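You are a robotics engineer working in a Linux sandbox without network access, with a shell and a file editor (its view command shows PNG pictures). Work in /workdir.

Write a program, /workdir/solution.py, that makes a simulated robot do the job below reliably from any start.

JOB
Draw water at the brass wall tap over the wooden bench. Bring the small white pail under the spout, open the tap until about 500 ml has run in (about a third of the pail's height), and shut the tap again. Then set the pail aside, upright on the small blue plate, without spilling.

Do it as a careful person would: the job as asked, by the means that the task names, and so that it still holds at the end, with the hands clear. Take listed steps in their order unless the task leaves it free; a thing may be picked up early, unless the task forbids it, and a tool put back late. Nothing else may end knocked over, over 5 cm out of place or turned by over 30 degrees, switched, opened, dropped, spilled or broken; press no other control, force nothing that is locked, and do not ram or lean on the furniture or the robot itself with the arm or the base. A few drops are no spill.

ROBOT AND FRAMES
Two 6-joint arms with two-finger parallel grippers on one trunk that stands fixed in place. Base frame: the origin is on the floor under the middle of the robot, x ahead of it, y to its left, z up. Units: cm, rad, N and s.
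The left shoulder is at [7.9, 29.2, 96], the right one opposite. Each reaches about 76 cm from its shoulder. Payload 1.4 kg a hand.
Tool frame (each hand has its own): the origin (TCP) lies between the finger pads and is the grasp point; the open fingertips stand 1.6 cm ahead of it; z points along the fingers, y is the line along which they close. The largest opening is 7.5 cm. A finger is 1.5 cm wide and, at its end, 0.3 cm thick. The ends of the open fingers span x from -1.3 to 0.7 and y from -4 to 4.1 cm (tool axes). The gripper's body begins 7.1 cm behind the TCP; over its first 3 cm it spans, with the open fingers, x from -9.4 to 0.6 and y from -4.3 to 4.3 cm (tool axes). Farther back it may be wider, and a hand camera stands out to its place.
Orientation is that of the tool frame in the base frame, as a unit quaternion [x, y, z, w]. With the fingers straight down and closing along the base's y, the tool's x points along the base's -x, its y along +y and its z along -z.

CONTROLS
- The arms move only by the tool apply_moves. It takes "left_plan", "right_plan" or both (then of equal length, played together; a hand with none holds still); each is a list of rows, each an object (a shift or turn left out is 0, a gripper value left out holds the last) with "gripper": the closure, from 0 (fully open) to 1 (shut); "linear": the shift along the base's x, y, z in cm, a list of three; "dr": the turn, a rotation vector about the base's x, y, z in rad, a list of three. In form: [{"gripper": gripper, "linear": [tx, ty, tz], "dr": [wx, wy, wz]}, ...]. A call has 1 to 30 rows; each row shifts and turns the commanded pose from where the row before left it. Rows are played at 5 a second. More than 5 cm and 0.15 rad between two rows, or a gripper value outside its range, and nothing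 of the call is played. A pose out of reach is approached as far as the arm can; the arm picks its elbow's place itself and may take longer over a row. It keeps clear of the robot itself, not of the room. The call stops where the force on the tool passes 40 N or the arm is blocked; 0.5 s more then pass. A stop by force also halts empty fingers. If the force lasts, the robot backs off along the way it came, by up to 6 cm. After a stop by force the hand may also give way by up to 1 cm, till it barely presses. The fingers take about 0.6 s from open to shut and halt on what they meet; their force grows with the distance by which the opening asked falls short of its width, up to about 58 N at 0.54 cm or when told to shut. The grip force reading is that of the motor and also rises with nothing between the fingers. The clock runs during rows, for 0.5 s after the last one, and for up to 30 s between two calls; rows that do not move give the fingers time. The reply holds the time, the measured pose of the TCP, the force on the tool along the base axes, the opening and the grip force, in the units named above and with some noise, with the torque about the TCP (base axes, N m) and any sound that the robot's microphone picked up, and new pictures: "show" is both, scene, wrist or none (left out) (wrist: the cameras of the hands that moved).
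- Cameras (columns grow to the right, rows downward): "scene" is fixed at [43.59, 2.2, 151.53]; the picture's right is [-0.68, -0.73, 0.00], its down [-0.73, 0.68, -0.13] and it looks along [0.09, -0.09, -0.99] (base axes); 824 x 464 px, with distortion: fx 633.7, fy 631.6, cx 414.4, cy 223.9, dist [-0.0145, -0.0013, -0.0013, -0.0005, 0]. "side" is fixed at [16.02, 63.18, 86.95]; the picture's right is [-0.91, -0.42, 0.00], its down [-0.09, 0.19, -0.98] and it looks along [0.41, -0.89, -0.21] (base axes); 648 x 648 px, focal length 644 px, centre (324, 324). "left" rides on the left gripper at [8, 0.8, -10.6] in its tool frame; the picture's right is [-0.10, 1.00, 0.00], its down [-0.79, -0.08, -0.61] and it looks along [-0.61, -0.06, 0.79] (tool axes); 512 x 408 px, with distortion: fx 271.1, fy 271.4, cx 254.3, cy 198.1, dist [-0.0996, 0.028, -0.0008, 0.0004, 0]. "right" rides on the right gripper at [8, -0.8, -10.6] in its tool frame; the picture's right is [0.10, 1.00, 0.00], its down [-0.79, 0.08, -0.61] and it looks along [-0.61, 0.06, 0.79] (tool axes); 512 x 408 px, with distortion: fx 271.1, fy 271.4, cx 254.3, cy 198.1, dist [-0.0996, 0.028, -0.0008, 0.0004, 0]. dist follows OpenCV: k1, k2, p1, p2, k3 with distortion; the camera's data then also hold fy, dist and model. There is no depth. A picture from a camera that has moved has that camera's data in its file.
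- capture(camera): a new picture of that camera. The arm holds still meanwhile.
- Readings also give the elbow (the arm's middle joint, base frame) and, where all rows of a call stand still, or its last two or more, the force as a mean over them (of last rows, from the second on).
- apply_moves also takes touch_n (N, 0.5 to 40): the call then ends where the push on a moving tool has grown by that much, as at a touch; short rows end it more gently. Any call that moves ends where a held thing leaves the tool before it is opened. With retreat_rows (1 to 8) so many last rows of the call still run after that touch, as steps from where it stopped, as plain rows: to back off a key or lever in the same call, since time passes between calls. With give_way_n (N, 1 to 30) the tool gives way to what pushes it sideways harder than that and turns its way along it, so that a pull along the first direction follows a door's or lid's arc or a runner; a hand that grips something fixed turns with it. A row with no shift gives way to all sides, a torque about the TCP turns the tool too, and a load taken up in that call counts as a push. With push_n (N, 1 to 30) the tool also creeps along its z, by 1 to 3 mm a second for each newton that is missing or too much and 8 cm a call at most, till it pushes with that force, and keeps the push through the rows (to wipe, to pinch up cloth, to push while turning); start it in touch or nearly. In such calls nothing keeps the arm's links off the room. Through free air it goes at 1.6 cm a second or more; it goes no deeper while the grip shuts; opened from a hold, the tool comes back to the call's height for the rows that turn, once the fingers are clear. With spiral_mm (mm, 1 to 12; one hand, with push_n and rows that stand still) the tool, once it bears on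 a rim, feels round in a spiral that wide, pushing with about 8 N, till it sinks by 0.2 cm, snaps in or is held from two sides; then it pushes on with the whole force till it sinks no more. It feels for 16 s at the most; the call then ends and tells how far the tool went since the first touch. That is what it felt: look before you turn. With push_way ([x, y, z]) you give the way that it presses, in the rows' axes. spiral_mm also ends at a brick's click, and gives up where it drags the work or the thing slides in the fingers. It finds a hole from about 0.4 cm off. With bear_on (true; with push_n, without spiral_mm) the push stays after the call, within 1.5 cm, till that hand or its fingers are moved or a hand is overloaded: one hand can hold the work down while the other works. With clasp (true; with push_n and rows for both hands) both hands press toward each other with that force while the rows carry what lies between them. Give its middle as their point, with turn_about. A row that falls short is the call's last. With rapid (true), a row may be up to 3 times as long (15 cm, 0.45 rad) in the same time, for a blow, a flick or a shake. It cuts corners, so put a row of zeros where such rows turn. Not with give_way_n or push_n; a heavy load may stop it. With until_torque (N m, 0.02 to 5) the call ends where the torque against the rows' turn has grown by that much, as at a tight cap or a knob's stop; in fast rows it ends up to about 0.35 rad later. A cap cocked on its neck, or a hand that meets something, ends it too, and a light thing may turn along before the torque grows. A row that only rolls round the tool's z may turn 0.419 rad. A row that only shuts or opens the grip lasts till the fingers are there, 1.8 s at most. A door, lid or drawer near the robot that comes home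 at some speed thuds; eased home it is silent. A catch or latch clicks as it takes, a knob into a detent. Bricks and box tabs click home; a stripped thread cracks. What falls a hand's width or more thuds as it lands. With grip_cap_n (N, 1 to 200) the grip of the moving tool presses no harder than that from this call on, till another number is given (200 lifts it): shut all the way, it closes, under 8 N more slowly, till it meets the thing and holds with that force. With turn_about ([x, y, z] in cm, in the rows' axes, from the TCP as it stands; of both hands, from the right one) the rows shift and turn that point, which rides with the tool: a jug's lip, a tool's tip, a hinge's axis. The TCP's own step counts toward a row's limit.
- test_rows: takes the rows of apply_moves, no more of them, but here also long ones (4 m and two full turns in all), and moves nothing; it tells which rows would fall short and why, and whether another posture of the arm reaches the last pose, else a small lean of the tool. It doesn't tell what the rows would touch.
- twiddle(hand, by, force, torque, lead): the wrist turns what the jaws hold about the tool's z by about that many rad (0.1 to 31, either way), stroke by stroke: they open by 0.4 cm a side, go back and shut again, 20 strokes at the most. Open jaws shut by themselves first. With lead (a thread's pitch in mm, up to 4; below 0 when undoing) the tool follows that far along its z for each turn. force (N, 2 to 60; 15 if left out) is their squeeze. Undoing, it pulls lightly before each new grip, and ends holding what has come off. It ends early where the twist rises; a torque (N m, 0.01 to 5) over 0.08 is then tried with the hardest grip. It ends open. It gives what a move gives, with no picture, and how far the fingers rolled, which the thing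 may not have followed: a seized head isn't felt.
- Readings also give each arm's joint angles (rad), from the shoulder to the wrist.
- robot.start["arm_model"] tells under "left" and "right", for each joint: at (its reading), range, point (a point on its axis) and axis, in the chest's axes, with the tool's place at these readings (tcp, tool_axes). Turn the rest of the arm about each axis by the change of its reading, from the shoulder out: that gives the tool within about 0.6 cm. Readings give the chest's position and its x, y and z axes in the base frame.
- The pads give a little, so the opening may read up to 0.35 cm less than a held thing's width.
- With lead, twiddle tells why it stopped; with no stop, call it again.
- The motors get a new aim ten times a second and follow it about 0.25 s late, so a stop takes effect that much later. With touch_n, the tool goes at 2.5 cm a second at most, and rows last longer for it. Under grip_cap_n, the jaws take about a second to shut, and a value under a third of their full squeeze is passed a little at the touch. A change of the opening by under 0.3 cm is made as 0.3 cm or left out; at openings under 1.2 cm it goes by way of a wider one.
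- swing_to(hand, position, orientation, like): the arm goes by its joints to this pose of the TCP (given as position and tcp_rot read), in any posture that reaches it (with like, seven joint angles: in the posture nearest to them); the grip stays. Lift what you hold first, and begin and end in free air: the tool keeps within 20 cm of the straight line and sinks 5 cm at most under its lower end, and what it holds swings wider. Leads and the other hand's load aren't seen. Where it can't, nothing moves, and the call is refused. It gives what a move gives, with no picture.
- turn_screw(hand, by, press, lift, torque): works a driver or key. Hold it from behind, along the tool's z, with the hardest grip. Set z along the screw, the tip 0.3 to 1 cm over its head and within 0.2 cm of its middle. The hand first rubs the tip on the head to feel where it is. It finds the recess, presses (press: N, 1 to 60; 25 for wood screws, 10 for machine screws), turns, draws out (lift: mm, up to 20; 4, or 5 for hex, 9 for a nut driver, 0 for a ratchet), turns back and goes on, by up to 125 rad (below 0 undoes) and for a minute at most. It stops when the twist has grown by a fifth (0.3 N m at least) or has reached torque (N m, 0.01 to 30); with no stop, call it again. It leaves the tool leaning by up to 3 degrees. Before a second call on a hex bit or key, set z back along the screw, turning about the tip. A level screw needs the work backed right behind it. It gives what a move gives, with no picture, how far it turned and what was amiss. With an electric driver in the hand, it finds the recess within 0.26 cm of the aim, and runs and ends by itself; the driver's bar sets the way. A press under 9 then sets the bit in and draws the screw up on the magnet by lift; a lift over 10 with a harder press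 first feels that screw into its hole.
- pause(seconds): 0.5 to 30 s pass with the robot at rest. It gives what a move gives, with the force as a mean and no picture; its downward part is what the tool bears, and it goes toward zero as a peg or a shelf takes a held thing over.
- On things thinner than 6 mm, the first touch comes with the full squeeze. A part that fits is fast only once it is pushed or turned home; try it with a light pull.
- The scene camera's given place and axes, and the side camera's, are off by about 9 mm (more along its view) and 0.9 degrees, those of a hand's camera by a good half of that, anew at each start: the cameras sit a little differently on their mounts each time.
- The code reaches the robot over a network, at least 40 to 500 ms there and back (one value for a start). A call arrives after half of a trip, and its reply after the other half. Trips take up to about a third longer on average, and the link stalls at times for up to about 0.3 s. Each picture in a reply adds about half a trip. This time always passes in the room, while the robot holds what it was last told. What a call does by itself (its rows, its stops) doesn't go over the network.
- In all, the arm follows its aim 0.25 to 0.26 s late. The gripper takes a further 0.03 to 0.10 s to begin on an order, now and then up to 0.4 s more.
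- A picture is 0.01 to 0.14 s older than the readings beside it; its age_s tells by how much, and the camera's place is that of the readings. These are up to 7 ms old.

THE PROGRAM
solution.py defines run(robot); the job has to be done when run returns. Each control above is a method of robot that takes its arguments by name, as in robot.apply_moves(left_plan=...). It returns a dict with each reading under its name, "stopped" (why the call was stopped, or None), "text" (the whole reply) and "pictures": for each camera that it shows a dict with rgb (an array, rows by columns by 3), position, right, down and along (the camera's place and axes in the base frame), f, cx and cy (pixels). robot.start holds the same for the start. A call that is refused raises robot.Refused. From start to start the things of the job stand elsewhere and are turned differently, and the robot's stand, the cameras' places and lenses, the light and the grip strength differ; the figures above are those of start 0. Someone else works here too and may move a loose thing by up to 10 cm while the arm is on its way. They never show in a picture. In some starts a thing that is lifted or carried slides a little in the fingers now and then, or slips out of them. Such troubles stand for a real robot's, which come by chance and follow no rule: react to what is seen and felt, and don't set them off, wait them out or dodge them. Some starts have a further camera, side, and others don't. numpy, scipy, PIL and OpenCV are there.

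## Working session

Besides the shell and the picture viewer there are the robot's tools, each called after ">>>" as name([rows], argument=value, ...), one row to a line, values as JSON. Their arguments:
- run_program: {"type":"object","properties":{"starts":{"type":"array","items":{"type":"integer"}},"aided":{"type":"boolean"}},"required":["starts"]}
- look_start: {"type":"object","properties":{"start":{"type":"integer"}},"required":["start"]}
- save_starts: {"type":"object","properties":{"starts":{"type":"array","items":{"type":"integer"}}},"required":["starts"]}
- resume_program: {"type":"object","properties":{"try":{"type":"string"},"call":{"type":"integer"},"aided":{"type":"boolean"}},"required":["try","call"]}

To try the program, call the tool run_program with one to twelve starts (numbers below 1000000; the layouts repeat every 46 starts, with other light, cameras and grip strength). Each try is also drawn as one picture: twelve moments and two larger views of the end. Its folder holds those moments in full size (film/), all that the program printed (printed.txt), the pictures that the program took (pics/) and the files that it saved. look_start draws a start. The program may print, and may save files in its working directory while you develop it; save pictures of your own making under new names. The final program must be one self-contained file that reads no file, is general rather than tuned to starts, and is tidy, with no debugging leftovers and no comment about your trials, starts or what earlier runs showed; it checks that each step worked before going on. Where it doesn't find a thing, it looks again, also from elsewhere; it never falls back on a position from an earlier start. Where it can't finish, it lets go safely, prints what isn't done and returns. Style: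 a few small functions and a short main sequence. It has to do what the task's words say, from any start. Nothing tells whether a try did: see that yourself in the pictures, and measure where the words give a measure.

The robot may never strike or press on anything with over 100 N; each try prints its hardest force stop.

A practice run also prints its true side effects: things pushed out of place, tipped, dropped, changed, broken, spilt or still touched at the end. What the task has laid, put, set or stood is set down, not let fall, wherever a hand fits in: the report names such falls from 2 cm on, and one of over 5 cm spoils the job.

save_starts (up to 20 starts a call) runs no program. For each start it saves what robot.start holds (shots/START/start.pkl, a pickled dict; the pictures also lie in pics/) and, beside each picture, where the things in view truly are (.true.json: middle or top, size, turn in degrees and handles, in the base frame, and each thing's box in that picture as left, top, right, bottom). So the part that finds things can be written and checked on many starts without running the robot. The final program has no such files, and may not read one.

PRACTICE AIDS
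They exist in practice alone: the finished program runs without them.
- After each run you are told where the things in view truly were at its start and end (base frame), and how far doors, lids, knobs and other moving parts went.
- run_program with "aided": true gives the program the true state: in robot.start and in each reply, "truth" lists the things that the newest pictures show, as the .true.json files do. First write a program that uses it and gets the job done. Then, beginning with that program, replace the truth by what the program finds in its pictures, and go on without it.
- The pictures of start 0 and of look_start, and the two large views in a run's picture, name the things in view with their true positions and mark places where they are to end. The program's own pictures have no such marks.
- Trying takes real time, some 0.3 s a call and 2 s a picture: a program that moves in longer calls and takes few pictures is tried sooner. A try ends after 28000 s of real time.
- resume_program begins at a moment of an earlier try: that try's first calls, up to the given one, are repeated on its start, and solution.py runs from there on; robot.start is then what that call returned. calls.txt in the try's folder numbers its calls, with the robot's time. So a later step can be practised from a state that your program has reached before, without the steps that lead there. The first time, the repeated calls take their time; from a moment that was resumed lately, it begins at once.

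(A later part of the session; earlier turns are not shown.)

```bash
cd /workdir && cat p2.py && cat dbg.py && cat sh.sh && cat rv.py
```

```text
def find_fingertips(view, width):
    """How far the fingertips appear from where they belong, for a view placed in the tool frame; None if unclear."""
    expected = np.array([[0.7, side * (width / 2 + 0.15), 1.6] for side in (-1, 1)])
    rays = []
    for u, v in view.pixels(expected).round().astype(int) - 28:
        dark = view.light[v:v + 60, u:u + 56] < -0.6
        labels = cv2.connectedComponents(dark.astype(np.uint8))[1]
        rows, columns = np.nonzero(dark & np.isin(labels, labels[-1]))
        if len(rows) < 30 or rows.min() == 0 or np.sum(rows < rows.min() + 10) > 110:
            return None
        tip = np.array([u + columns[rows <= rows.min() + 1].mean(), v + rows.min()])
        rays.append(view.camera[:3, :3] @ np.r_[(tip - view.centre) / view.focal, 1])
    depths, miss = np.linalg.lstsq(np.c_[-rays[0], rays[1]], expected[1] - expected[0], rcond=None)[:2]
    shift = view.camera[:3, 3] + depths @ rays / 2 - expected.mean(0)
    return shift if norm(shift) < 2 and miss < 0.3 ** 2 else None


# ---------------------------------------------------------------- moving

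def aim(position, heading, tilt):
    """A tool pose with the fingers swung up from straight down by tilt, toward heading."""
    return frame(position, (0, 0, heading)) @ frame(turn=(0, 180 - tilt, 0))


def bearing(way):
    return np.degrees(np.arctan2(way[1], way[0]))


class Hand:
    """One arm. fix is the true tool pose, and load the held pail's pose, each within the tool pose as read."""

    def __init__(self, job, side):
        self.job, self.side, self.sign = job, side, 1 if side == "left" else -1
        self.shoulder = np.array([7.9, 29.2 * self.sign])
        self.fix, self.load, self.tips = np.eye(4), None, []

    @property
    def width(self):
        return self.job.readings[self.side + "_grip_width"]

    @property
    def slipped(self):
        return self.load is not None and self.width < 0.3

    def read(self):
        turn = Rotation.from_quat(self.job.readings[self.side + "_tcp_rot"]).as_rotvec()
        return frame(self.job.readings[self.side + "_position"], np.degrees(turn))

    def play(self, rows, **options):
        return self.job.note(self.job.robot.apply_moves(**{self.side + "_plan": rows}, **options))

    def grip(self, width):
        self.play([{"gripper": 1 - width / 7.5}])

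    def follow(self, poses, pace=1.0):
        """Move through these poses (as read), easing in and out."""
        start = self.read()
        way = np.array([np.r_[pose[:3, 3], turn_of(pose @ inv(start))] for pose in [start, *poses]])
        legs = np.diff(way, axis=0)
        effort = np.r_[0, np.cumsum(np.maximum(norm(legs[:, :3], axis=1) / 2.8, norm(legs[:, 3:], axis=1) / 5))]
        count = int(min(effort[-1] / pace + 2.5, 30))
        eased = min(effort[-1], 30) * (1 - np.cos(np.linspace(0, np.pi, count + 1))) / 2
        way = np.transpose([np.interp(eased, effort, column) for column in way.T])
        turns = Rotation.from_rotvec(np.radians(way[:, 3:]))
        rows = zip(np.diff(way[:, :3], axis=0).tolist(), (turns[1:] * turns[:-1].inv()).as_rotvec().tolist())
        return self.play([{"linear": shift, "dr": turn} for shift, turn in rows])

    def go(self, *poses, point=None, pace=1.0, within=1.5):
        """Take a point of the hand through these true poses, and make up for the arm's lag at the last."""
        poses = [pose @ inv(self.fix if point is None else point) for pose in poses]
        for _ in range(4):
            if self.follow(poses, pace)["stopped"]:
                raise Trouble(f"the {self.side} arm met something")
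            if self.slipped:
                raise Trouble("the pail slipped in the fingers")
            poses, off = poses[-1:], inv(poses[-1]) @ self.read()
            if norm(off[:3, 3]) < within and norm(turn_of(off)) < 1 + 2 * within:
                break

    def heading(self, place):
        """The way to face a place from which the arm is neither stretched nor cramped."""
        way = place[:2] - self.shoulder
        return bearing(way) + self.sign * np.clip(1.5 * (norm(way) - 46), -30, 13)

    def watch(self, place, distance, aside=0):
        """Put the camera so far back from and above a place that it shows clear of the fingers."""
        way = place[:2] - self.shoulder
        back = norm(way) - np.clip(norm(way) - distance, 16, 42)
        above = max(distance, back)
        pose = frame(place, (0, 0, bearing(way) + aside)) @ aim((-back, 0, above), 0, 66 - bearing((back, above)))
        self.go(pose @ frame((-8, 0, 10.6)), within=2.5)

    def rest(self):
        self.go(aim((30, 30 * self.sign, 88), 0, 10), within=3)

    def let_go(self):
        """Open the fingers and draw them back and up."""
        self.load = None
        self.grip(4)
        self.go(frame((0, 0, 4)) @ self.read() @ self.fix @ frame((0, 0, -6)), pace=0.5)
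        self.grip(7.5)


# ---------------------------------------------------------------- the job

STANDING, CARRIED = (9, 9, 1, 5, 5, 0.01), (2, 2, 1.5, 6, 6, 0.01)     # doubts about the pail's state
OPENING, FLOW = 45, 30.0


class Job:
    def __init__(self, robot):
        self.robot, self.readings = robot, robot.start
        self.left, self.right = Hand(self, "left"), Hand(self, "right")
        ring = lambda radius: [cylinder((0, 0, 0), (0, 0, 0), radius, True)]
        self.tap = Thing("tap", tap_parts(), EDGE, (64, 0, TAP_Z, 0, 0, 0), (15, 20, 0.01, 0.01, 0.01, 1))
        self.plate = Thing("plate", ring(PLATE_RADIUS), EDGE, (48, 0, PLATE_Z, 0, 0, 0), (22, 42, 0.01, 0.01, 0.01, 0.01))
        self.pail = Thing("pail", ring(RIM_RADIUS), RIDGE, (48, -5, BENCH_Z + PAIL_HEIGHT, 0, 0, 0), (22, 42, 0.4, 1, 1, 0.01))
        self.volume = 0.0

    def note(self, reply):
        """Keep a reply's readings, and follow the pail in the hand that holds it."""
        self.readings = reply
        for hand in (self.left, self.right):
            if hand.load is not None:
                pose = hand.read() @ hand.load
                self.pail.state, self.pail.doubt = np.r_[pose[:3, 3], turn_of(pose)], np.array(CARRIED)
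        return reply

    def other(self, hand):
        return self.left if hand is self.right else self.right

    def look(self, hand):
        """Take a picture with this hand's camera and learn from it where the things and the hand are."""
        picture = hand.play([{"linear": [0, 0, 0]}], show="wrist")["pictures"][hand.side]
        axes = Rotation.from_matrix(np.transpose([picture["right"], picture["down"], picture["along"]]))
        mount = inv(hand.read()) @ frame(picture["position"], np.degrees(axes.as_rotvec()))
        view = View(picture, mount)
        shift = find_fingertips(view, hand.width) if 3 < hand.width < 7 else None
        view.shift = shift
        hand.tips += [] if shift is None else [shift]
        mount = frame(-np.median(hand.tips or [np.zeros(3)], axis=0)) @ mount
        view.camera = hand.read() @ hand.fix @ mount
        view.seen = recognise(view, [self.tap, self.plate, self.pail], [1.0] * 3 + [2.5] * 3)
        hand.fix = inv(hand.read()) @ view.camera @ inv(mount)
        for thing in view.seen:
            thing.doubt[:2] = np.minimum(thing.doubt[:2], 0.01 if thing is self.tap else 9)
        holder = self.other(hand)
        if holder.load is not None:
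            holder.load = inv(holder.read()) @ frame(self.pail.at, self.pail.state[3:])
        return view

    def see(self, hand, *things):
        """Get these things into one picture, from other places too if need be."""
        for distance, aside in ((27, 0), (30, 20), (30, -20), (40, 0)):
            hand.watch(np.mean([thing.at for thing in things], axis=0), distance, aside)
            view = self.look(hand)
            if set(things) <= set(view.seen):
                return view
        raise Trouble(" and ".join(thing.name for thing in things) + " not found")

    def survey(self):
        self.left.rest()
        seen = set()
        for place in ((50, -10, 55), (55, 5, 60), (42, -25, 52), (42, 10, 50)):
            self.right.watch(np.array(place), 38)
            seen.update(self.look(self.right).seen)
            if len(seen) == 3:
                return
        raise Trouble("tap, plate and pail were not all found")

    def spout(self):
        return (self.tap.at + SPOUT)[:2]

    def floor(self, place, margin=0):
        """How high the pail's base has to be at a place to clear the bench and the plate."""
        return np.interp(norm(place - self.plate.at[:2]), (0.5, 3, 14 + margin, 14.5 + 2 * margin),
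                         (WELL_Z, PLATE_Z, PLATE_Z, BENCH_Z))

    def carried(self, hand, place, lean=None):
        """The pail's pose when carried at a place: low, and where room is short ducking under the spout."""
        floor, way = self.floor(place, 3), self.spout() - place
        if lean is None:
            lean = np.interp(floor, (WELL_Z, PLATE_Z), (0, 16)) * np.interp(norm(way), (3.7, 5.5, 10, 14), (0, 1, 1, 0))
        slant = np.radians(abs(lean))
        height = floor + 1.5 + PAIL_HEIGHT * np.cos(slant) + BASE_RADIUS * np.sin(slant)
        return (frame((*place, height), lean * np.cross((0, 0, 1), (*way, 0)) / norm(way))
                @ frame(turn=(0, 0, hand.heading(place))))

    def hold(self, hand, goal, *beside):
        """Bring the pail to a pose, and correct it till the other hand's camera shows it there."""
        for _ in range(3):
            hand.go(goal(), point=hand.load, pace=0.35, within=0.6)
            view = self.see(self.other(hand), self.pail, *beside)
            if norm(self.pail.at - goal()[:3, 3]) < 0.8:
                break
        return view

    def carry(self, hand, place):
        """Carry the pail to a place in short legs, on a spiral round the spout."""
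        self.other(hand).rest()
        spiral = np.geomspace(*[complex(*(self.spout() - end)) for end in (self.pail.at[:2], place)], 24)
        for leg in np.array_split(spiral, 1 + int(np.abs(np.diff(spiral)).sum() / 8)):
            hand.go(*[self.carried(hand, self.spout() - (step.real, step.imag)) for step in leg],
                    point=hand.load, pace=0.35, within=0.7)

    def pinch(self, hand, shift, tilt):
        """A tool pose near the place where this hand pinches the pail's wall."""
        pail = frame(self.pail.at, self.pail.state[3:]) @ frame(turn=(0, 0, hand.heading(self.pail.at)))
        return pail @ frame((2, 6.2 * hand.sign, -3.2), (-5.7 * hand.sign, 0, 0)) @ aim(shift, 0, tilt)

    def take(self, hand):
        """Come down to the pail, following it with the hand's camera, pinch its wall and lift."""
        self.other(hand).rest()
        hand.grip(6)
        for height in (11, 6.5, 6.5, 6.5):
            before = self.pail.at.copy()
            hand.go(self.pinch(hand, (-4, 0, height), 36), within=1)
            if self.pail not in self.look(hand).seen:
                raise Trouble("the pail is not where it was")
            if height < 7 and norm(self.pail.at - before) < 1.5:
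                break
        hand.go(self.pinch(hand, (-2, 0, 4.5), 48), self.pinch(hand, (0, 0, 0), 53), pace=0.6, within=1.2)
        hand.grip(0)
        if not 0.3 < hand.width < 1.6:
            raise Trouble("the fingers missed the pail's rim")
        hand.load = inv(hand.read()) @ frame(self.pail.at, self.pail.state[3:]) @ frame(turn=(0, 0, hand.heading(self.pail.at)))
        place = self.pail.at[:2].copy()
        self.hold(hand, lambda: self.carried(hand, place))

    def set_down(self, hand, place):
        """Lower the pail till it stands at a place close below it, and let go."""
        standing = frame((*place, self.floor(place) + PAIL_HEIGHT), (0, 0, hand.heading(place)))
        for _ in range(2):
            if hand.width > 0.1:
                hand.follow([frame((0, 0, -1.0)) @ standing @ inv(hand.load)], pace=0.15)
            with suppress(Trouble):
                self.see(self.other(hand), self.pail)
            if self.pail.at[2] < standing[2, 3] + 0.8:
                break
        hand.let_go()
        hand.rest()
        self.pail.state[3:], self.pail.doubt = 0, np.array(STANDING)

    def free_spot(self):
        """The place on the bench nearest to the pail where either hand can pinch it."""
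        x, y = np.meshgrid(self.tap.at[0] + np.arange(-25, -5), np.arange(-35, 25))
        spots = np.c_[x.ravel(), y.ravel()]
        away = lambda place: norm(spots - place[:2], axis=1)
        lack = np.max([away(self.left.shoulder) - 52, away(self.right.shoulder) - 56,
                       18.5 - away(self.plate.at), 16 - away(self.spout()), 0 * x.ravel()], axis=0)
        return spots[np.argmin(30 * lack + away(self.pail.at))]

    def fetch(self):
        """Get the pail into the left hand; the right hand first passes it over if it stands too far off."""
        if norm(self.pail.at[:2] - self.left.shoulder) > 57 and norm(self.pail.at[:2] - self.spout()) > 8:
            self.take(self.right)
            spot = self.free_spot()
            self.carry(self.right, spot)
            self.see(self.left, self.pail)
            self.set_down(self.right, self.pail.at[:2])
        self.take(self.left)

    def before_spout(self, distance):
        return self.spout() + distance * np.array([-0.76, 0.65])

    def draw(self, seconds):
        """Take the tap's front rod, open the tap for so long and shut it."""
        hand = self.right
        hand.grip(4.5)
        for back, above in ((11, 1), (7, 0.5)):
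            hand.go(aim(self.tap.at + (-back, 0, above), 0, 72), within=0.8)
            if self.tap not in self.look(hand).seen:
                raise Trouble("the tap was not seen between the fingers")
        hand.go(aim(self.tap.at + (-3.4, 0, 0.2), 0, 72), pace=0.4, within=0.25)
        hand.grip(0)
        if not 0.6 < hand.width < 1.4:
            raise Trouble("the fingers missed the tap")
        axis = (hand.read() @ inv(hand.read() @ hand.fix) @ frame(self.tap.at))[:3, 3]
        swing = lambda angle: frame(axis, (0, 0, angle)) @ frame(-axis) @ shut
        shut = hand.read()
        try:
            hand.follow([swing(angle) for angle in np.linspace(0, OPENING, 6)[1:]])
            hand.play([{"linear": [0, 0, 0]}], show="wrist")
            self.note(self.robot.pause(seconds=seconds))
        finally:
            hand.follow([swing(angle) for angle in np.linspace(OPENING, 0, 6)[1:]] + [frame((0, 1.2, 0)) @ swing(-6)])
            hand.play([{"linear": [0, 0, 0]}], show="wrist")
        hand.follow([shut])
        hand.let_go()

    def fill(self):
        self.carry(self.left, self.before_spout(10))
        self.hold(self.left, lambda: self.carried(self.left, self.before_spout(10)), self.tap)
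        self.carry(self.left, self.before_spout(3.7))
        self.hold(self.left, lambda: self.carried(self.left, self.before_spout(3.7)), self.tap)
        self.hold(self.left, lambda: self.carried(self.left, self.before_spout(3.7), -18), self.tap)
        while self.volume < 450:
            self.draw(6)
            self.volume += 250
            self.see(self.right, self.pail, self.tap)
            self.hold(self.left, lambda: self.carried(self.left, self.before_spout(3.7), -18), self.tap)
        self.hold(self.left, lambda: self.carried(self.left, self.before_spout(3.7)), self.tap)

    def serve(self):
        if norm(self.plate.at[:2] - self.spout()) > 10 > norm(self.pail.at[:2] - self.spout()):
            self.carry(self.left, self.before_spout(10))
        self.see(self.right, self.plate)
        self.carry(self.left, self.plate.at[:2])
        self.hold(self.left, lambda: self.carried(self.left, self.plate.at[:2]), self.plate)
        self.set_down(self.left, self.plate.at[:2])
        self.see(self.right, self.pail, self.plate)

    def clear(self):
        """Stand the pail where it is, and take both hands away."""
        for hand in (self.right, self.left):
            if hand.load is None and hand.width < 7:
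                hand.let_go()
        for hand in (self.right, self.left):
            if hand.load is not None:
                with suppress(Trouble):
                    self.see(self.other(hand), self.pail)
                self.set_down(hand, self.pail.at[:2])


def run(robot):
    job = Job(robot)
    for _ in range(8):
        try:
            job.clear()
            job.survey()
            job.fetch()
            if job.volume < 450:
                job.fill()
            job.serve()
            return
        except Trouble as trouble:
            print("TROUBLE", trouble)


# ---- debugging appendix
import pickle, sys, traceback
np.set_printoptions(precision=2, suppress=True, linewidth=200)
TR = {}; LOG = []; N = [0, 0]
def _caller():
    return '<'.join(f.name for f in traceback.extract_stack()[::-1][2:7] if f.name not in ('_go','_follow','_look','_play','_run','<module>','run','see','go'))
_note0 = Job.note
def _note(self, reply):
    N[0] += 1
    ex = [l for l in reply['text'].split('\n') if not l.startswith(('left_', 'right_', 'chest', 'clock')) and 'joints allow' not in l]
    if ex or reply['stopped']: print('    TEXT', N[0], reply['stopped'], str(ex)[:330])
    if reply.get('pictures'): TR.update({t['name']: t for t in reply.get('truth') or []}); self.fresh = [t['name'] for t in reply.get('truth') or []]
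    if reply.get('pictures') and self.right.width < 2 and self.right.load is None and 'tap head' in self.fresh: print('    HEAD', N[0], reply['clock'], TR['tap head']['now'])
    if reply.get('pictures'): N[1] += 1
    return _note0(self, reply)
Job.note = _note
_follow0 = Hand.follow
def _follow(self, poses, *a, **k):
    r = _follow0(self, poses, *a, **k); R = self.read(); s = self.side
    print(' %3d %s t%.1f' % (N[0], s[0], r['clock']), _caller()[:22], 'to', poses[-1][:3, 3], 'err', R[:3, 3] - poses[-1][:3, 3], turn_of(R @ inv(poses[-1])).round(1), 'F', r[s + '_ft_force'], 'M', r[s + '_moment'], 'w', self.width, 'el', r[s + '_joint angles'][3])
    return r
Hand.follow = _follow
_grip0 = Hand.grip
def _grip(self, w):
    _grip0(self, w); print(' %3d %s grip' % (N[0], self.side[0]), w, '->', self.width, self.job.readings[self.side + '_finger_force'])
Hand.grip = _grip
_look0 = Job.look
def _look(self, hand):
    prior = dict(fix=hand.fix.copy(), things=[(t.state.copy(), t.doubt.copy()) for t in (self.tap, self.plate, self.pail)], side=hand.side)
    v = _look0(self, hand)
    prior.update(n=N[0], k=N[1], read=hand.read(), width=hand.width, who=_caller(), clock=self.readings['clock'], truth={k: TR[k] for k in self.fresh}, post=[t.state.copy() for t in (self.tap, self.plate, self.pail)], camera=v.camera, tips=np.median(hand.tips or [np.zeros(3)], axis=0))
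    LOG.append(prior)
    T = hand.read() @ hand.fix
    print('LOOK %d %s t%.1f' % (N[0], hand.side, self.readings['clock']), _caller()[:30], {k: float(x) for k, x in v.shares.items()}, 'fix', T[:3, 3] - hand.read()[:3, 3], turn_of(T @ inv(hand.read())), 'tips', v.shift)
    off = np.array(TR['tap head']['centre'][:2] + [0]) - [*self.tap.at[:2], 0] if 'tap head' in TR else np.zeros(3)
    o = '        '
    if self.tap in v.seen: o += 'head %.1f (true %s) anchor %s ' % (self.tap.state[5], TR.get('tap head', {}).get('now'), off[:2])
    if self.plate in v.seen: o += 'plate %s true %s ' % ((self.plate.at + off)[:2], TR.get('side plate', {}).get('centre'))
    if self.pail in v.seen:
        P = frame(self.pail.at, self.pail.state[3:]); t = TR.get('small berry pail', {})
        o += 'pail %s lean %.1f true %s %s' % (P[:3, 3] - 7 * P[:3, 2] + off, np.degrees(np.arccos(P[2, 2])), t.get('centre'), t.get('tilt'))
    print(o)
    return v
Job.look = _look
_run = run
def run(robot):
    TR.clear(); LOG.clear(); N[:] = [0, 0]
    TR.update({t['name']: t for t in robot.start.get('truth') or []})
    import contextlib
    with open('log.txt', 'w') as f, contextlib.redirect_stdout(f):
        try: _run(robot)
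        except Exception: traceback.print_exc(file=sys.stdout)
    print(''.join(l for l in open('log.txt') if l.startswith(('TROUBLE', 'Trace', '  File', 'LEVEL', 'Not', 'Done')) or 'Error' in l)[-900:])
    pickle.dump(LOG, open('log.pkl', 'wb'))
#!/bin/bash
# sh.sh run from to : compact log lines for calls in a range
awk -v a=$2 -v b=$3 '{n=($1=="LOOK"||$1=="TEXT"||$1=="HEAD")?$2:$1; if(n+0>0)c=n+0; if(c>=a&&c<=b)print}' runs/$1*/log.txt | grep -v " watch<\| rest<" | sed -E 's/ +/ /g; s/\[ /[/g; s/ \]/]/g; s/ tips None//; s/anchor \[[^]]*\] //' | cut -c1-${4:-200}
"""python3 rv.py run [call numbers]: redo the vision of a run's looks and draw it"""
import sys,glob,pickle,time,importlib; from vt import *
def looks(run):
    L=pickle.load(open(glob.glob(f'runs/{run}*/log.pkl')[0],'rb')); d=glob.glob(f'runs/{run}*')[0]
    fs=sorted(f for f in glob.glob(d+'/pics/*.png') if not f.split('/')[-1].startswith('000'))
    for l in L:
        l['file']=fs[l['k']-1]; yield l
def redo(l):
    p=pic(l['file']); C=l['read']@l['fix']@frame(-l.get('tips',np.zeros(3)))@inv(l['read'])@cam(p); v=View(p,C)
    th=things((0,0),(0,0),(0,0,0))
    for t,(s,d) in zip(th,l['things']): t.state,t.doubt=s.copy(),d.copy()
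    v.seen=recognise(v,th,[1.]*3+[2.5]*3); v.things=th
    return p,v
if __name__=='__main__':
    ims=[]
    for l in looks(sys.argv[1]):
        if len(sys.argv)>2 and str(l['n']) not in sys.argv[2:]: continue
        p,v=redo(l); im=drawn(p,v,v.seen); print(l['n'],l['file'],l['who'],{k:float(x) for k,x in v.shares.items()})
        cv2.putText(im,f"{l['n']} {l['who'][:20]} "+' '.join('%.2f'%x for x in v.shares.values()),(3,400),0,.45,(0,255,0),1); ims.append(im)
    mont(ims,'v/a.png',3 if len(ims)<=12 else 4,512 if len(ims)<=12 else 400)
```

```bash
cd /workdir && sed -i 's/| grep -v " watch<\\| rest<"/| grep -v " watch<\\| rest<\\|stops so far"/' sh.sh && cat sh.sh && ./sh.sh 016_start2 60 175 230
```

```text
#!/bin/bash
# sh.sh run from to : compact log lines for calls in a range
awk -v a=$2 -v b=$3 '{n=($1=="LOOK"||$1=="TEXT"||$1=="HEAD")?$2:$1; if(n+0>0)c=n+0; if(c>=a&&c<=b)print}' runs/$1*/log.txt | grep -v " watch<\| rest<\|stops so far" | sed -E 's/ +/ /g; s/\[ /[/g; s/ \]/]/g; s/ tips None//; s/anchor \[[^]]*\] //' | cut -c1-${4:-200}
 60 l t124.9 take<fetch to [40.35 -12.42 54.59] err [0.06 -0.05 0.15] [0.5 0. 0.4] F [-2.5, 2.3, 5.2] M [0.07, 0.02, 0.01] w 5.99 el 1.377
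 61 l grip 0 -> 0.81 56.7
 62 l t127.7 hold<take<fetch to [40.24 -12.52 56.3] err [-0.53 0.73 -1.6] [1.5 -0. 0.1] F [3.5, -3.6, -8.0] M [0.08, -0.13, -0.03] w 0.81 el 1.417
 63 l t129.2 hold<take<fetch to [40.24 -12.52 56.3] err [-0.3 0.25 -0.4] [0.7 1. 0.3] F [3.6, -3.6, -8.8] M [-0.01, -0.13, -0.01] w 0.81 el 1.426
LOOK 65 right t132.4 hold<take<fetch {'tap': 0.2, 'plate': 0.32, 'pail': 0.83} fix [0.06 0.12 0.93] [0.9 -1.56 -0.81]
 plate [42.32 4.5] true [42.6, 4.6, 46.2] pail [33.6 -15.07 53.8] lean 2.4 true [33.6, -15.5, 53.6] 4
 67 l t138.7 carry<fill to [42.91 -3.95 58.08] err [-0.07 -0.3 0.27] [-0.3 0.4 -0.3] F [2.8, -2.8, -7.4] M [0.01, -0.05, 0.05] w 0.81 el 1.679
 68 l t141.6 carry<fill to [47.09 2.6 58.16] err [-0.32 -0.15 -0.03] [-0. -0.3 -0.2] F [-0.1, 0.0, -3.4] M [0.01, -0.15, -0.05] w 0.81 el 1.7
 69 l t144.7 carry<fill to [50.62 6.71 59.21] err [0.01 -0.18 0.07] [-0.4 -0.3 -0.] F [0.2, -0.6, -2.3] M [-0.02, -0.09, -0.07] w 0.81 el 1.454
 70 l t145.8 hold<fill to [50.62 6.71 59.21] err [0.19 -0.14 0.2] [-0.1 0.1 0.] F [0.0, -0.1, -3.5] M [0.0, -0.11, 0.0] w 0.81 el 1.436
LOOK 72 right t149.4 hold<fill {'tap': 0.92, 'plate': 0.29, 'pail': 0.68} fix [-0.2 0.25 0.81] [0.65 -2.63 -0.92]
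 head -0.7 (true 0.0) pail [46.25 3.17 56.39] lean 15.5 true [45.4, 2.3, 57.1] 17
 73 l t151.2 hold<fill to [49.74 6.09 60.18] err [0.23 0.24 -0.17] [0.1 -0. -0.2] F [5.5, -1.9, -7.1] M [0.02, -0.06, -0.08] w 0.81 el 1.485
LOOK 75 right t153.3 hold<fill {'tap': 0.91, 'plate': 0.31, 'pail': 0.74} fix [-0.05 0.12 0.99] [0.97 -2. -0.58]
 head -0.7 (true 0.0) plate [42.74 4.73] true [42.6, 4.6, 46.2] pail [45.14 3.09 57.09] lean 16.5 true [44.7, 2.3, 57.6] 18
 77 l t160.8 carry<fill to [54.78 1.71 58.89] err [0.47 -0.04 1.04] [0.7 -0.8 0.1] F [-2.4, 1.3, 2.2] M [0.11, -0.06, -0.03] w 0.78 el 1.374
 78 l t162.1 carry<fill to [54.78 1.71 58.89] err [-0.02 -0.15 0.15] [-0.3 -0.3 0.2] F [-0.2, 0.7, 0.2] M [0.1, -0.04, 0.0] w 0.78 el 1.374
 79 l t163.2 hold<fill to [54.78 1.71 58.89] err [-0.09 0.03 -0.09] [0. 0. 0.3] F [-2.9, 2.5, 2.7] M [0.07, -0.04, -0.01] w 0.78 el 1.368
LOOK 81 right t166.8 hold<fill {'tap': 0.93, 'plate': 0.43, 'pail': 0.67} fix [-0.7 -0.11 1.19] [0.9 -2.69 -0.91]
 head -0.4 (true 0.0) plate [42.79 4.68] true [42.6, 4.6, 46.2] pail [50.69 -3.49 56.8] lean 2.0 true [50.6, -3.5, 56.5] 2
 82 l t168.8 hold<fill to [55.42 2.54 58.] err [-0.1 -0.22 0.04] [-0.8 0.1 -0.2] F [-2.4, -0.5, -0.1] M [-0.07, -0.09, 0.09] w 0.78 el 1.321
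LOOK 84 right t170.8 hold<fill {'tap': 0.93, 'plate': 0.4, 'pail': 0.62} fix [-0.84 -0.22 1.17] [0.82 -3.04 -0.68]
 head 0.0 (true 0.0) plate [42.79 4.57] true [42.6, 4.6, 46.2] pail [51.35 -2.82 55.68] lean 1.1 true [51.1, -2.9, 55.6] 2
 85 l t174.5 hold<fill to [56.52 1.59 59.03] err [0.23 -0.03 -0.12] [1.1 0.6 -0.5] F [-0.1, -0.1, 2.9] M [0.14, 0.02, 0.03] w 0.78 el 1.407
LOOK 87 right t176.6 hold<fill {'tap': 0.92, 'plate': 0.62, 'pail': 0.68} fix [-0.86 -0.19 1.09] [1. -3.08 -0.43]
 head 0.3 (true 0.0) plate [42.9 4.64] true [42.6, 4.6, 46.2] pail [53.09 -4.13 57.43] lean 16.3 true [53.0, -4.1, 57.0] 14
 88 r grip 4.5 -> 4.51 0.0
 89 r t181.8 draw<fill to [49.93 -5.87 75.17] err [0.06 -0.11 -0.09] [0. 0.7 0.4] F [-1.5, -2.1, 3.7] M [-0.06, 0.06, 0.02] w 4.51 el 2.11
LOOK 90 right t182.7 draw<fill {'tap': 0.71, 'plate': 0.0, 'pail': 0.07} fix [0.32 -0.33 0.84] [-0.39 -3.53 -0.6] tips [0.15 0.23 -0.2]
 head 0.4 (true 0.0) 
 91 r t185.0 draw<fill to [52.24 -5.3 73.86] err [0.02 0.49 0.5] [0.5 -0.9 0.1] F [-2.1, -1.8, 2.9] M [0.06, -0.03, -0.01] w 4.51 el 1.99
LOOK 92 right t185.9 draw<fill {'tap': 0.63, 'plate': 0.0, 'pail': 0.05} fix [0.21 -0.27 1.06] [-0.43 -2.84 -0.04] tips [0.16 0.24 -0.17]
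 head 0.4 (true 0.0) 
 93 r t188.7 draw<fill to [55.94 -5.38 73.34] err [0.02 -0.11 -0.08] [0.3 -0.5 -0.5] F [-3.4, -1.3, 2.7] M [0.06, -0.06, -0.02] w 4.51 el 1.834
 94 r grip 0 -> 1.03 57.0
 95 r t192.9 draw<fill to [56.75 -7.66 73.06] err [0.25 0.2 -0.1] [0.2 0.1 -2.4] F [1.9, 5.3, -0.7] M [0.02, 0.28, -0.44] w 1.03 el 1.864
 HEAD 96 193.8 42.4
 98 r t203.8 draw<fill to [55.93 -3.6 73.06] err [-0.19 -1.16 0.11] [-2.2 0.5 2.5] F [-7.7, -8.7, 4.8] M [0.22, -0.35, 0.91] w 1.05 el 1.78
 HEAD 99 204.7 -0.0
 100 r t206.1 draw<fill to [55.89 -5.16 73.06] err [0. 0.11 0.04] [-0.8 0. -1.7] F [-2.0, -0.5, 2.8] M [-0.22, 0.11, 0.0] w 1.03 el 1.808
 101 r grip 4 -> 4.02 0.0
 102 r t209.5 let_go<draw<fill to [50.24 -4.56 78.96] err [0.01 -0.22 -0.86] [0.3 0.4 0.4] F [0.2, 0.2, -0.2] M [-0.01, -0.01, 0.05] w 4.02 el 2.096
 103 r grip 7.5 -> 7.51 0.0
LOOK 105 right t215.0 fill {'tap': 0.93, 'plate': 0.5, 'pail': 0.7} fix [-0.56 0.18 1.1] [0.61 -2.55 -0.3]
 head 0.6 (true -0.0) plate [42.83 4.56] true [42.7, 4.6, 46.2] pail [52.12 -3.15 55.49] lean 13.7 true [51.9, -3.1, 55.3] 12
 106 l t217.3 hold<fill to [56.41 1.59 58.91] err [-0.74 0.69 -1.44] [1.8 2.6 -0.] F [0.3, 0.5, -2.0] M [0.32, 0.05, -0.06] w 0.84 el 1.426
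 107 l t218.9 hold<fill to [56.41 1.59 58.91] err [-0.26 0.28 -0.71] [0.7 0.6 -0.] F [1.4, -0.3, -5.7] M [0.34, 0.04, -0.01] w 0.84 el 1.424
 108 l t220.2 hold<fill to [56.41 1.59 58.91] err [-0.31 0.11 -0.6] [0.4 0.3 -0.1] F [2.1, -1.1, -6.4] M [0.36, -0.01, -0.02] w 0.84 el 1.428
 109 l t221.5 hold<fill to [56.41 1.59 58.91] err [-0.25 0.1 -0.55] [0.4 0.3 -0.] F [0.9, 0.3, -8.2] M [0.31, -0.07, -0.01] w 0.84 el 1.428
LOOK 111 right t223.7 hold<fill {'tap': 0.94, 'plate': 0.47, 'pail': 0.71} fix [-0.83 0.12 1.17] [0.58 -2.93 -0.37]
 head 0.6 (true -0.0) plate [42.91 4.5] true [42.6, 4.6, 46.2] pail [52.67 -3.74 56.69] lean 17.6 true [52.5, -3.7, 56.3] 15
 112 r grip 4.5 -> 4.51 0.1
 113 r t228.8 draw<fill to [49.9 -6.12 74.99] err [0.06 -0.19 0.08] [-0.2 0.5 0.1] F [-1.5, -1.2, 2.9] M [0.0, 0.12, 0.05] w 4.51 el 2.122
LOOK 114 right t229.7 draw<fill {'tap': 0.71, 'plate': 0.0, 'pail': 0.08} fix [0.3 -0.34 0.85] [-0.19 -3.62 -0.62] tips [0.16 0.21 -0.18]
 head 0.3 (true -0.0) 
 115 r t232.1 draw<fill to [52.25 -5.3 73.85] err [-0.09 0.41 0.34] [0.4 -0.8 0.2] F [-2.8, -1.8, 3.8] M [0.03, -0.02, -0.04] w 4.51 el 1.993
LOOK 116 right t233.0 draw<fill {'tap': 0.63, 'plate': 0.0, 'pail': 0.06} fix [0.11 -0.26 0.96] [-0.35 -3.34 -0.15] tips [0.17 0.22 -0.18]
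 head 0.4 (true -0.0) 
 117 r t236.0 draw<fill to [56.04 -5.38 73.44] err [0.13 -0.03 -0.02] [0.5 -0. -0.5] F [-3.6, -2.0, 3.1] M [0.07, -0.07, -0.07] w 4.51 el 1.824
 118 r grip 0 -> 1.03 56.4
 119 r t240.0 draw<fill to [57.1 -7.42 73.48] err [0.25 0.25 -0.1] [-0.2 -0.3 -2.1] F [2.3, 5.7, 0.4] M [-0.02, 0.17, -0.46] w 1.0 el 1.848
 HEAD 120 240.9 43.3
 122 r t250.8 draw<fill to [56.37 -3.66 73.48] err [-0.21 -1.13 0.12] [-1.8 0.6 2.8] F [-5.8, -6.9, 4.6] M [0.26, -0.27, 1.07] w 1.05 el 1.77
 HEAD 123 251.7 -0.0
 124 r t253.1 draw<fill to [56.33 -5.18 73.48] err [-0.1 0.23 0.08] [-1.1 -0.1 -1.6] F [-1.7, -2.1, 4.5] M [-0.24, 0.29, 0.29] w 1.0 el 1.792
 125 r grip 4 -> 4.02 0.1
 126 r t256.6 let_go<draw<fill to [50.57 -4.58 79.4] err [0.03 -0.12 -1.19] [0.1 0.7 0.2] F [4.0, 1.4, -3.1] M [0.03, -0.02, 0.05] w 4.02 el 2.072
 127 r grip 7.5 -> 7.51 0.0
LOOK 129 right t262.5 fill {'tap': 0.95, 'plate': 0.53, 'pail': 0.72} fix [-0.56 0.08 1.01] [1.13 -2.64 -0.49]
 head 0.5 (true -0.0) plate [42.99 4.84] true [42.7, 4.6, 46.2] pail [52.19 -3.21 55.8] lean 15.1 true [52.0, -3.2, 55.4] 13
 130 l t264.8 hold<fill to [56.48 1.39 58.83] err [-0.68 0.6 -1.13] [1.9 1.6 0.4] F [-5.8, 3.3, -1.1] M [0.49, -0.27, 0.01] w 0.84 el 1.424
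 131 l t266.6 hold<fill to [56.48 1.39 58.83] err [-1.75 1.36 -2.97] [5.2 5.4 0.] F [1.1, -1.1, -2.2] M [0.37, 0.06, 0.07] w 0.84 el 1.407
TROUBLE the left arm met something
LOOK 133 right t269.2 clear {'tap': 0.73, 'plate': 0.29, 'pail': 0.62} fix [-0.34 -0.19 0.53] [1.08 -3.27 -0.52]
 head 0.6 (true -0.0) pail [50.93 -3.08 54.38] lean 10.9 true [50.9, -2.6, 53.7] 9
 134 l t274.1 set_down<clear to [54.28 3.31 55.17] err [0.89 -0.81 1.06] [-3.9 -3.2 0.5] F [4.7, -4.7, -9.7] M [0.09, -0.09, 0.2] w 0.84 el 1.333
LOOK 136 right t276.1 set_down<clear {'tap': 0.69, 'plate': 0.46, 'pail': 0.64} fix [-0.48 0.27 0.42] [0.7 -3.37 -0.57]
 head 0.5 (true -0.0) plate [44.46 3.96] true [43.0, 4.2, 47.7] pail [51.61 -2.64 53.91] lean 5.8 true [51.0, -2.7, 53.9] 3
 137 l grip 4 -> 4.05 0.0
 138 l t280.3 let_go<set_down<clear to [51.24 4.31 64.25] err [0.1 0.12 0.09] [0.3 0.8 -0.3] F [2.2, -0.7, -2.5] M [0.02, 0.06, 0.03] w 4.05 el 1.803
 139 l grip 7.5 -> 7.51 0.1
LOOK 143 right t289.5 survey<_run_code {'tap': 0.94, 'plate': 0.36, 'pail': 0.79} fix [-1.36 0.31 1.] [0.03 -3.61 -0.94]
 head 0.6 (true -0.0) plate [42.31 6.71] true [42.9, 3.4, 48.5] pail [52.81 -3.38 52.66] lean 3.3 true [52.5, -3.2, 52.6] 7
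 145 l grip 6 -> 5.99 0.0
 146 l t297.7 take<fetch to [54.18 4.06 66.92] err [0.54 0.25 0.63] [-0.3 -0.5 0.8] F [-6.2, 3.8, 3.5] M [0.02, -0.02, 0.03] w 5.99 el 1.237
LOOK 147 left t298.6 take<fetch {'tap': 0.5, 'plate': 0.0, 'pail': 0.89} fix [-0.05 -0.64 1.33] [-1.5 -5.19 -0.94]
 head 0.7 (true -0.0) pail [52.94 -3.46 52.68] lean 5.8 true [52.5, -3.2, 52.6] 7
 148 l t301.6 take<fetch to [55.03 2.95 62.06] err [0.1 -0.13 0.17] [-0.4 -0. -0.4] F [0.0, 0.6, 1.5] M [0.0, 0.11, 0.02] w 5.99 el 0.909
LOOK 149 left t302.5 take<fetch {'tap': 0.33, 'plate': 0.0, 'pail': 0.89} fix [-0.07 -0.81 1.2] [-1.71 -4.98 -1.62]
 pail [52.65 -3.53 52.74] lean 5.9 true [52.5, -3.2, 52.6] 7
 150 l t305.9 take<fetch to [58.07 1.12 55.36] err [-0.46 -0.09 3.91] [-2. 2.5 -3.3] F [10.2, -4.8, -7.2] M [-0.09, -0.04, -0.03] w 5.99 el 1.054
TROUBLE the left arm met something
 151 l grip 4 -> 4.0 0.1
 152 l t309.5 let_go<clear to [53.58 3.6 67.11] err [0.09 -0.03 -0.39] [-0. 0.4 0.3] F [4.8, -2.2, -4.2] M [0.0, 0.03, -0.02] w 4.0 el 1.524
 153 l grip 7.5 -> 7.51 0.1
LOOK 156 right t317.7 survey<_run_code {'tap': 0.93, 'plate': 0.36, 'pail': 0.86} fix [-1.49 0.29 1.15] [-0.22 -3.63 -1.5]
 head 0.8 (true -0.0) plate [42.24 6.62] true [42.9, 3.4, 48.5] pail [53.12 -3.17 52.29] lean 2.7 true [52.5, -3.2, 52.6] 7
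 158 l grip 6 -> 5.99 0.1
 159 l t325.9 take<fetch to [55.16 3.95 66.02] err [0.18 0.08 0.81] [-0.3 -0.6 0.3] F [-8.3, 5.2, 4.4] M [-0.03, -0.06, -0.01] w 5.99 el 1.162
LOOK 160 left t326.8 take<fetch {'tap': 0.49, 'plate': 0.0, 'pail': 0.87} fix [-0.04 -0.64 1.33] [-1.53 -5.23 -0.82]
 head 0.8 (true -0.0) pail [52.94 -3.47 52.67] lean 5.8 true [52.5, -3.2, 52.6] 7
 161 l t329.9 take<fetch to [55.01 2.91 62.04] err [0.27 0.36 1.89] [-1.6 -0.9 0.2] F [1.9, -1.1, 0.1] M [-0.36, -0.44, -0.02] w 5.99 el 1.011
TROUBLE the left arm met something
 162 l grip 4 -> 4.0 0.1
 163 l t333.5 let_go<clear to [52.47 4.78 72.96] err [-0.01 0.02 -0.75] [0.3 0.3 0.] F [8.4, -3.9, -4.0] M [-0.1, -0.06, -0.04] w 4.0 el 1.349
 164 l grip 7.5 -> 7.51 0.0
LOOK 167 right t341.3 survey<_run_code {'tap': 0.93, 'plate': 0.37, 'pail': 0.83} fix [-1.47 0.3 1.15] [-0.37 -3.72 -1.48]
 head 0.9 (true -0.0) plate [42.28 6.59] true [42.9, 3.4, 48.5] pail [53.1 -3.17 52.28] lean 3.3 true [52.5, -3.2, 52.6] 7
 169 l grip 6 -> 5.99 0.1
 170 l t349.5 take<fetch to [55.18 3.74 65.94] err [0.19 0.2 0.45] [0.1 -0.3 0.3] F [-5.0, 2.6, 2.7] M [0.03, 0.02, 0.04] w 5.99 el 1.119
LOOK 171 left t350.4 take<fetch {'tap': 0.48, 'plate': 0.0, 'pail': 0.87} fix [0.02 -0.64 1.19] [-2.11 -5.33 -0.96]
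 head 1.0 (true -0.0) pail [53.01 -3.62 52.65] lean 5.3 true [52.5, -3.2, 52.6] 7
 172 l t353.4 take<fetch to [54.99 2.84 62.09] err [-0.21 0.49 2.09] [0.2 1.9 -0.5] F [-22.5, 14.8, 16.2] M [-1.85, -2.14, -0.12] w 5.97 el 0.93
 173 l t354.4 take<fetch to [54.99 2.84 62.09] err [-0.96 0.66 2.01] [0.3 4. -2.1] F [-1.4, 1.2, 0.6] M [0.03, 0.04, -0.08] w 5.99 el 0.922
TROUBLE the left arm met something
 174 l grip 4 -> 4.0 0.1
 175 l t358.1 let_go<clear to [52.17 5.02 73.44] err [0.09 -0.15 -0.92] [-0. -0.1 0.1] F [7.2, -3.0, -2.9] M [-0.03, 0.0, -0.03] w 4.0 el 1.248
```

```bash
cd /workdir && cat vt.py && ls runs && ls runs/016_start2 && head -c 1500 runs/016_start2/calls.txt
```

```text
import sys,time; from p1 import *; from geo import pic,load; from mont import mont
np.set_printoptions(precision=2,suppress=True,linewidth=170)
def cam(p):
    C=np.eye(4); C[:3,:3]=Rotation.from_matrix(np.array([p['right'],p['down'],p['along']]).T).as_matrix(); C[:3,3]=p['position']; return C
def things(T,pl,pa,held=False,d=(0.01,8,8)):
    return [Thing('tap',tap_parts(),EDGE,[*T,TAP_Z,0,0,0],[d[0],d[0],.01,.01,.01,5]),
      Thing('plate',[cylinder((0,0,0),(0,0,0),PLATE_RADIUS)],EDGE,[*pl,PLATE_Z,0,0,0],[d[1],d[1],.01,.01,.01,.01]),
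      Thing('pail',[cylinder((0,0,0),(0,0,0),RIM_RADIUS,True)],RIDGE,[*pa,0,0,0],[d[2],d[2],2,8,8,.01] if held else [d[2],d[2],.05,.3,.3,.01])]
def drawn(p,v,seen,z=1):
    K=np.r_[np.c_[np.diag(v.focal),v.centre],[[0,0,1]]]
    im=cv2.undistort(p['rgb'][:,:,::-1].copy(),K,np.array(p['dist'],float)); im=cv2.resize(im,None,fx=z,fy=z,interpolation=cv2.INTER_CUBIC)
    for t in seen:
        P,n=v.outline(t,t.state)
        for u in (v.pixels(t.place(P,t.state))+.5)*z: 
            if 0<=u[0]<im.shape[1] and 0<=u[1]<im.shape[0]: im[int(u[1]),int(u[0])]=(0,0,255) if t.name!='tap' else (0,255,0)
    return im
if __name__=='__main__':
    P='runs/008_start4/pics/'; ims=[]
    for f,pa,held,d in [('003_right',(48,-15,59),0,(20,40,40)),('006_right',(48,-15,59),0,(20,40,40)),('009_right',(58,-21,59),0,(.01,8,8)),('013_right',(58,-21,59),0,(.01,8,8)),('033_right',(48,-10,59),0,(.01,8,8)),('037_left',(48,-10,59),0,(.01,8,8)),('040_left',(48,-10,59),0,(.01,8,8)),('058_right',(54,4,63),1,(.01,8,3)),('069_right',(61,2,62),1,(.01,8,3)),('075_right',(61,2,62),1,(.01,8,3)),('097_right',(61,2,62),1,(.01,8,3)),('152_right',(60,7,61),1,(.01,8,3))]:
        p=pic(P+f); t0=time.time(); C=cam(p); v=View(p,C)
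        th=things((64,0) if d[0]>1 else (69.1,0),(48,0) if d[0]>1 else (58.5,7.9),pa,held,d)
        seen=recognise(v,th,[1.2]*3+[3]*3)
        print(f,v.shares,'%.1fs'%(time.time()-t0),'dp',v.camera[:3,3]-C[:3,3],'dr',turn_of(v.camera@inv(C)))
        for t in seen: print('     ',t.name,t.state)
        ims.append(drawn(p,v,seen))
    mont(ims,'v/a.png',3,512)
004_start1
005_start1
006_start1
007_start1
008_start4
009_start4
010_start1
011_start1
011_start4
012_start1
013_start1
013_start4
014_start1
015_start3
015_start4
016_start2
016_start3
016_start4
calls.txt
film
film.png
log.pkl
log.txt
pics
printed.txt
solution.py
1 2.7 s apply_moves
2 5.0 s apply_moves
3 5.9 s apply_moves
4 9.8 s apply_moves
5 11.3 s apply_moves
6 14.3 s apply_moves
7 15.2 s apply_moves
8 17.6 s apply_moves
9 18.4 s apply_moves
10 20.6 s apply_moves
11 23.1 s apply_moves
12 24.2 s apply_moves
13 25.3 s apply_moves
14 28.0 s apply_moves
15 28.9 s apply_moves
16 31.0 s apply_moves
17 32.1 s apply_moves
18 35.2 s apply_moves
19 36.1 s apply_moves
20 38.6 s apply_moves
21 39.5 s apply_moves
22 43.2 s apply_moves
23 44.5 s apply_moves
24 45.8 s apply_moves
25 47.1 s apply_moves
26 51.6 s apply_moves
27 52.5 s apply_moves
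28 55.0 s apply_moves
29 56.4 s apply_moves
30 57.3 s apply_moves
31 62.4 s apply_moves
32 64.9 s apply_moves
33 67.6 s apply_moves
34 69.9 s apply_moves
35 73.4 s apply_moves
36 74.3 s apply_moves
37 77.5 s apply_moves
38 78.8 s apply_moves
39 79.7 s apply_moves
40 81.5 s apply_moves
41 83.8 s apply_moves
42 85.0 s apply_moves
43 88.7 s apply_moves
44 89.8 s apply_moves
45 90.9 s apply_moves
46 93.4 s apply_moves
47 94.3 s apply_moves
48 96.8 s apply_moves
49 99.3 s apply_moves
50 100.6 s apply_moves
51 104.7 s apply_moves
52 106.8 s apply_moves
53 107.7 s apply_moves
54 110.9 s apply_moves
55 112.0 s apply_moves
56 116.3 s apply_moves
57 117.2 s apply_moves
58 120.2 s apply_moves
59 121.1 s apply_moves
60 124.9 s apply_moves
61 126.2 s apply_moves
62 127.7 s apply_moves
63 129.2 s apply_moves
64 131.5 s apply_moves
65 132.4 s apply_moves
66 135.4 s apply_moves
67 138.7 s apply_moves
68 141.6 s apply_move
```

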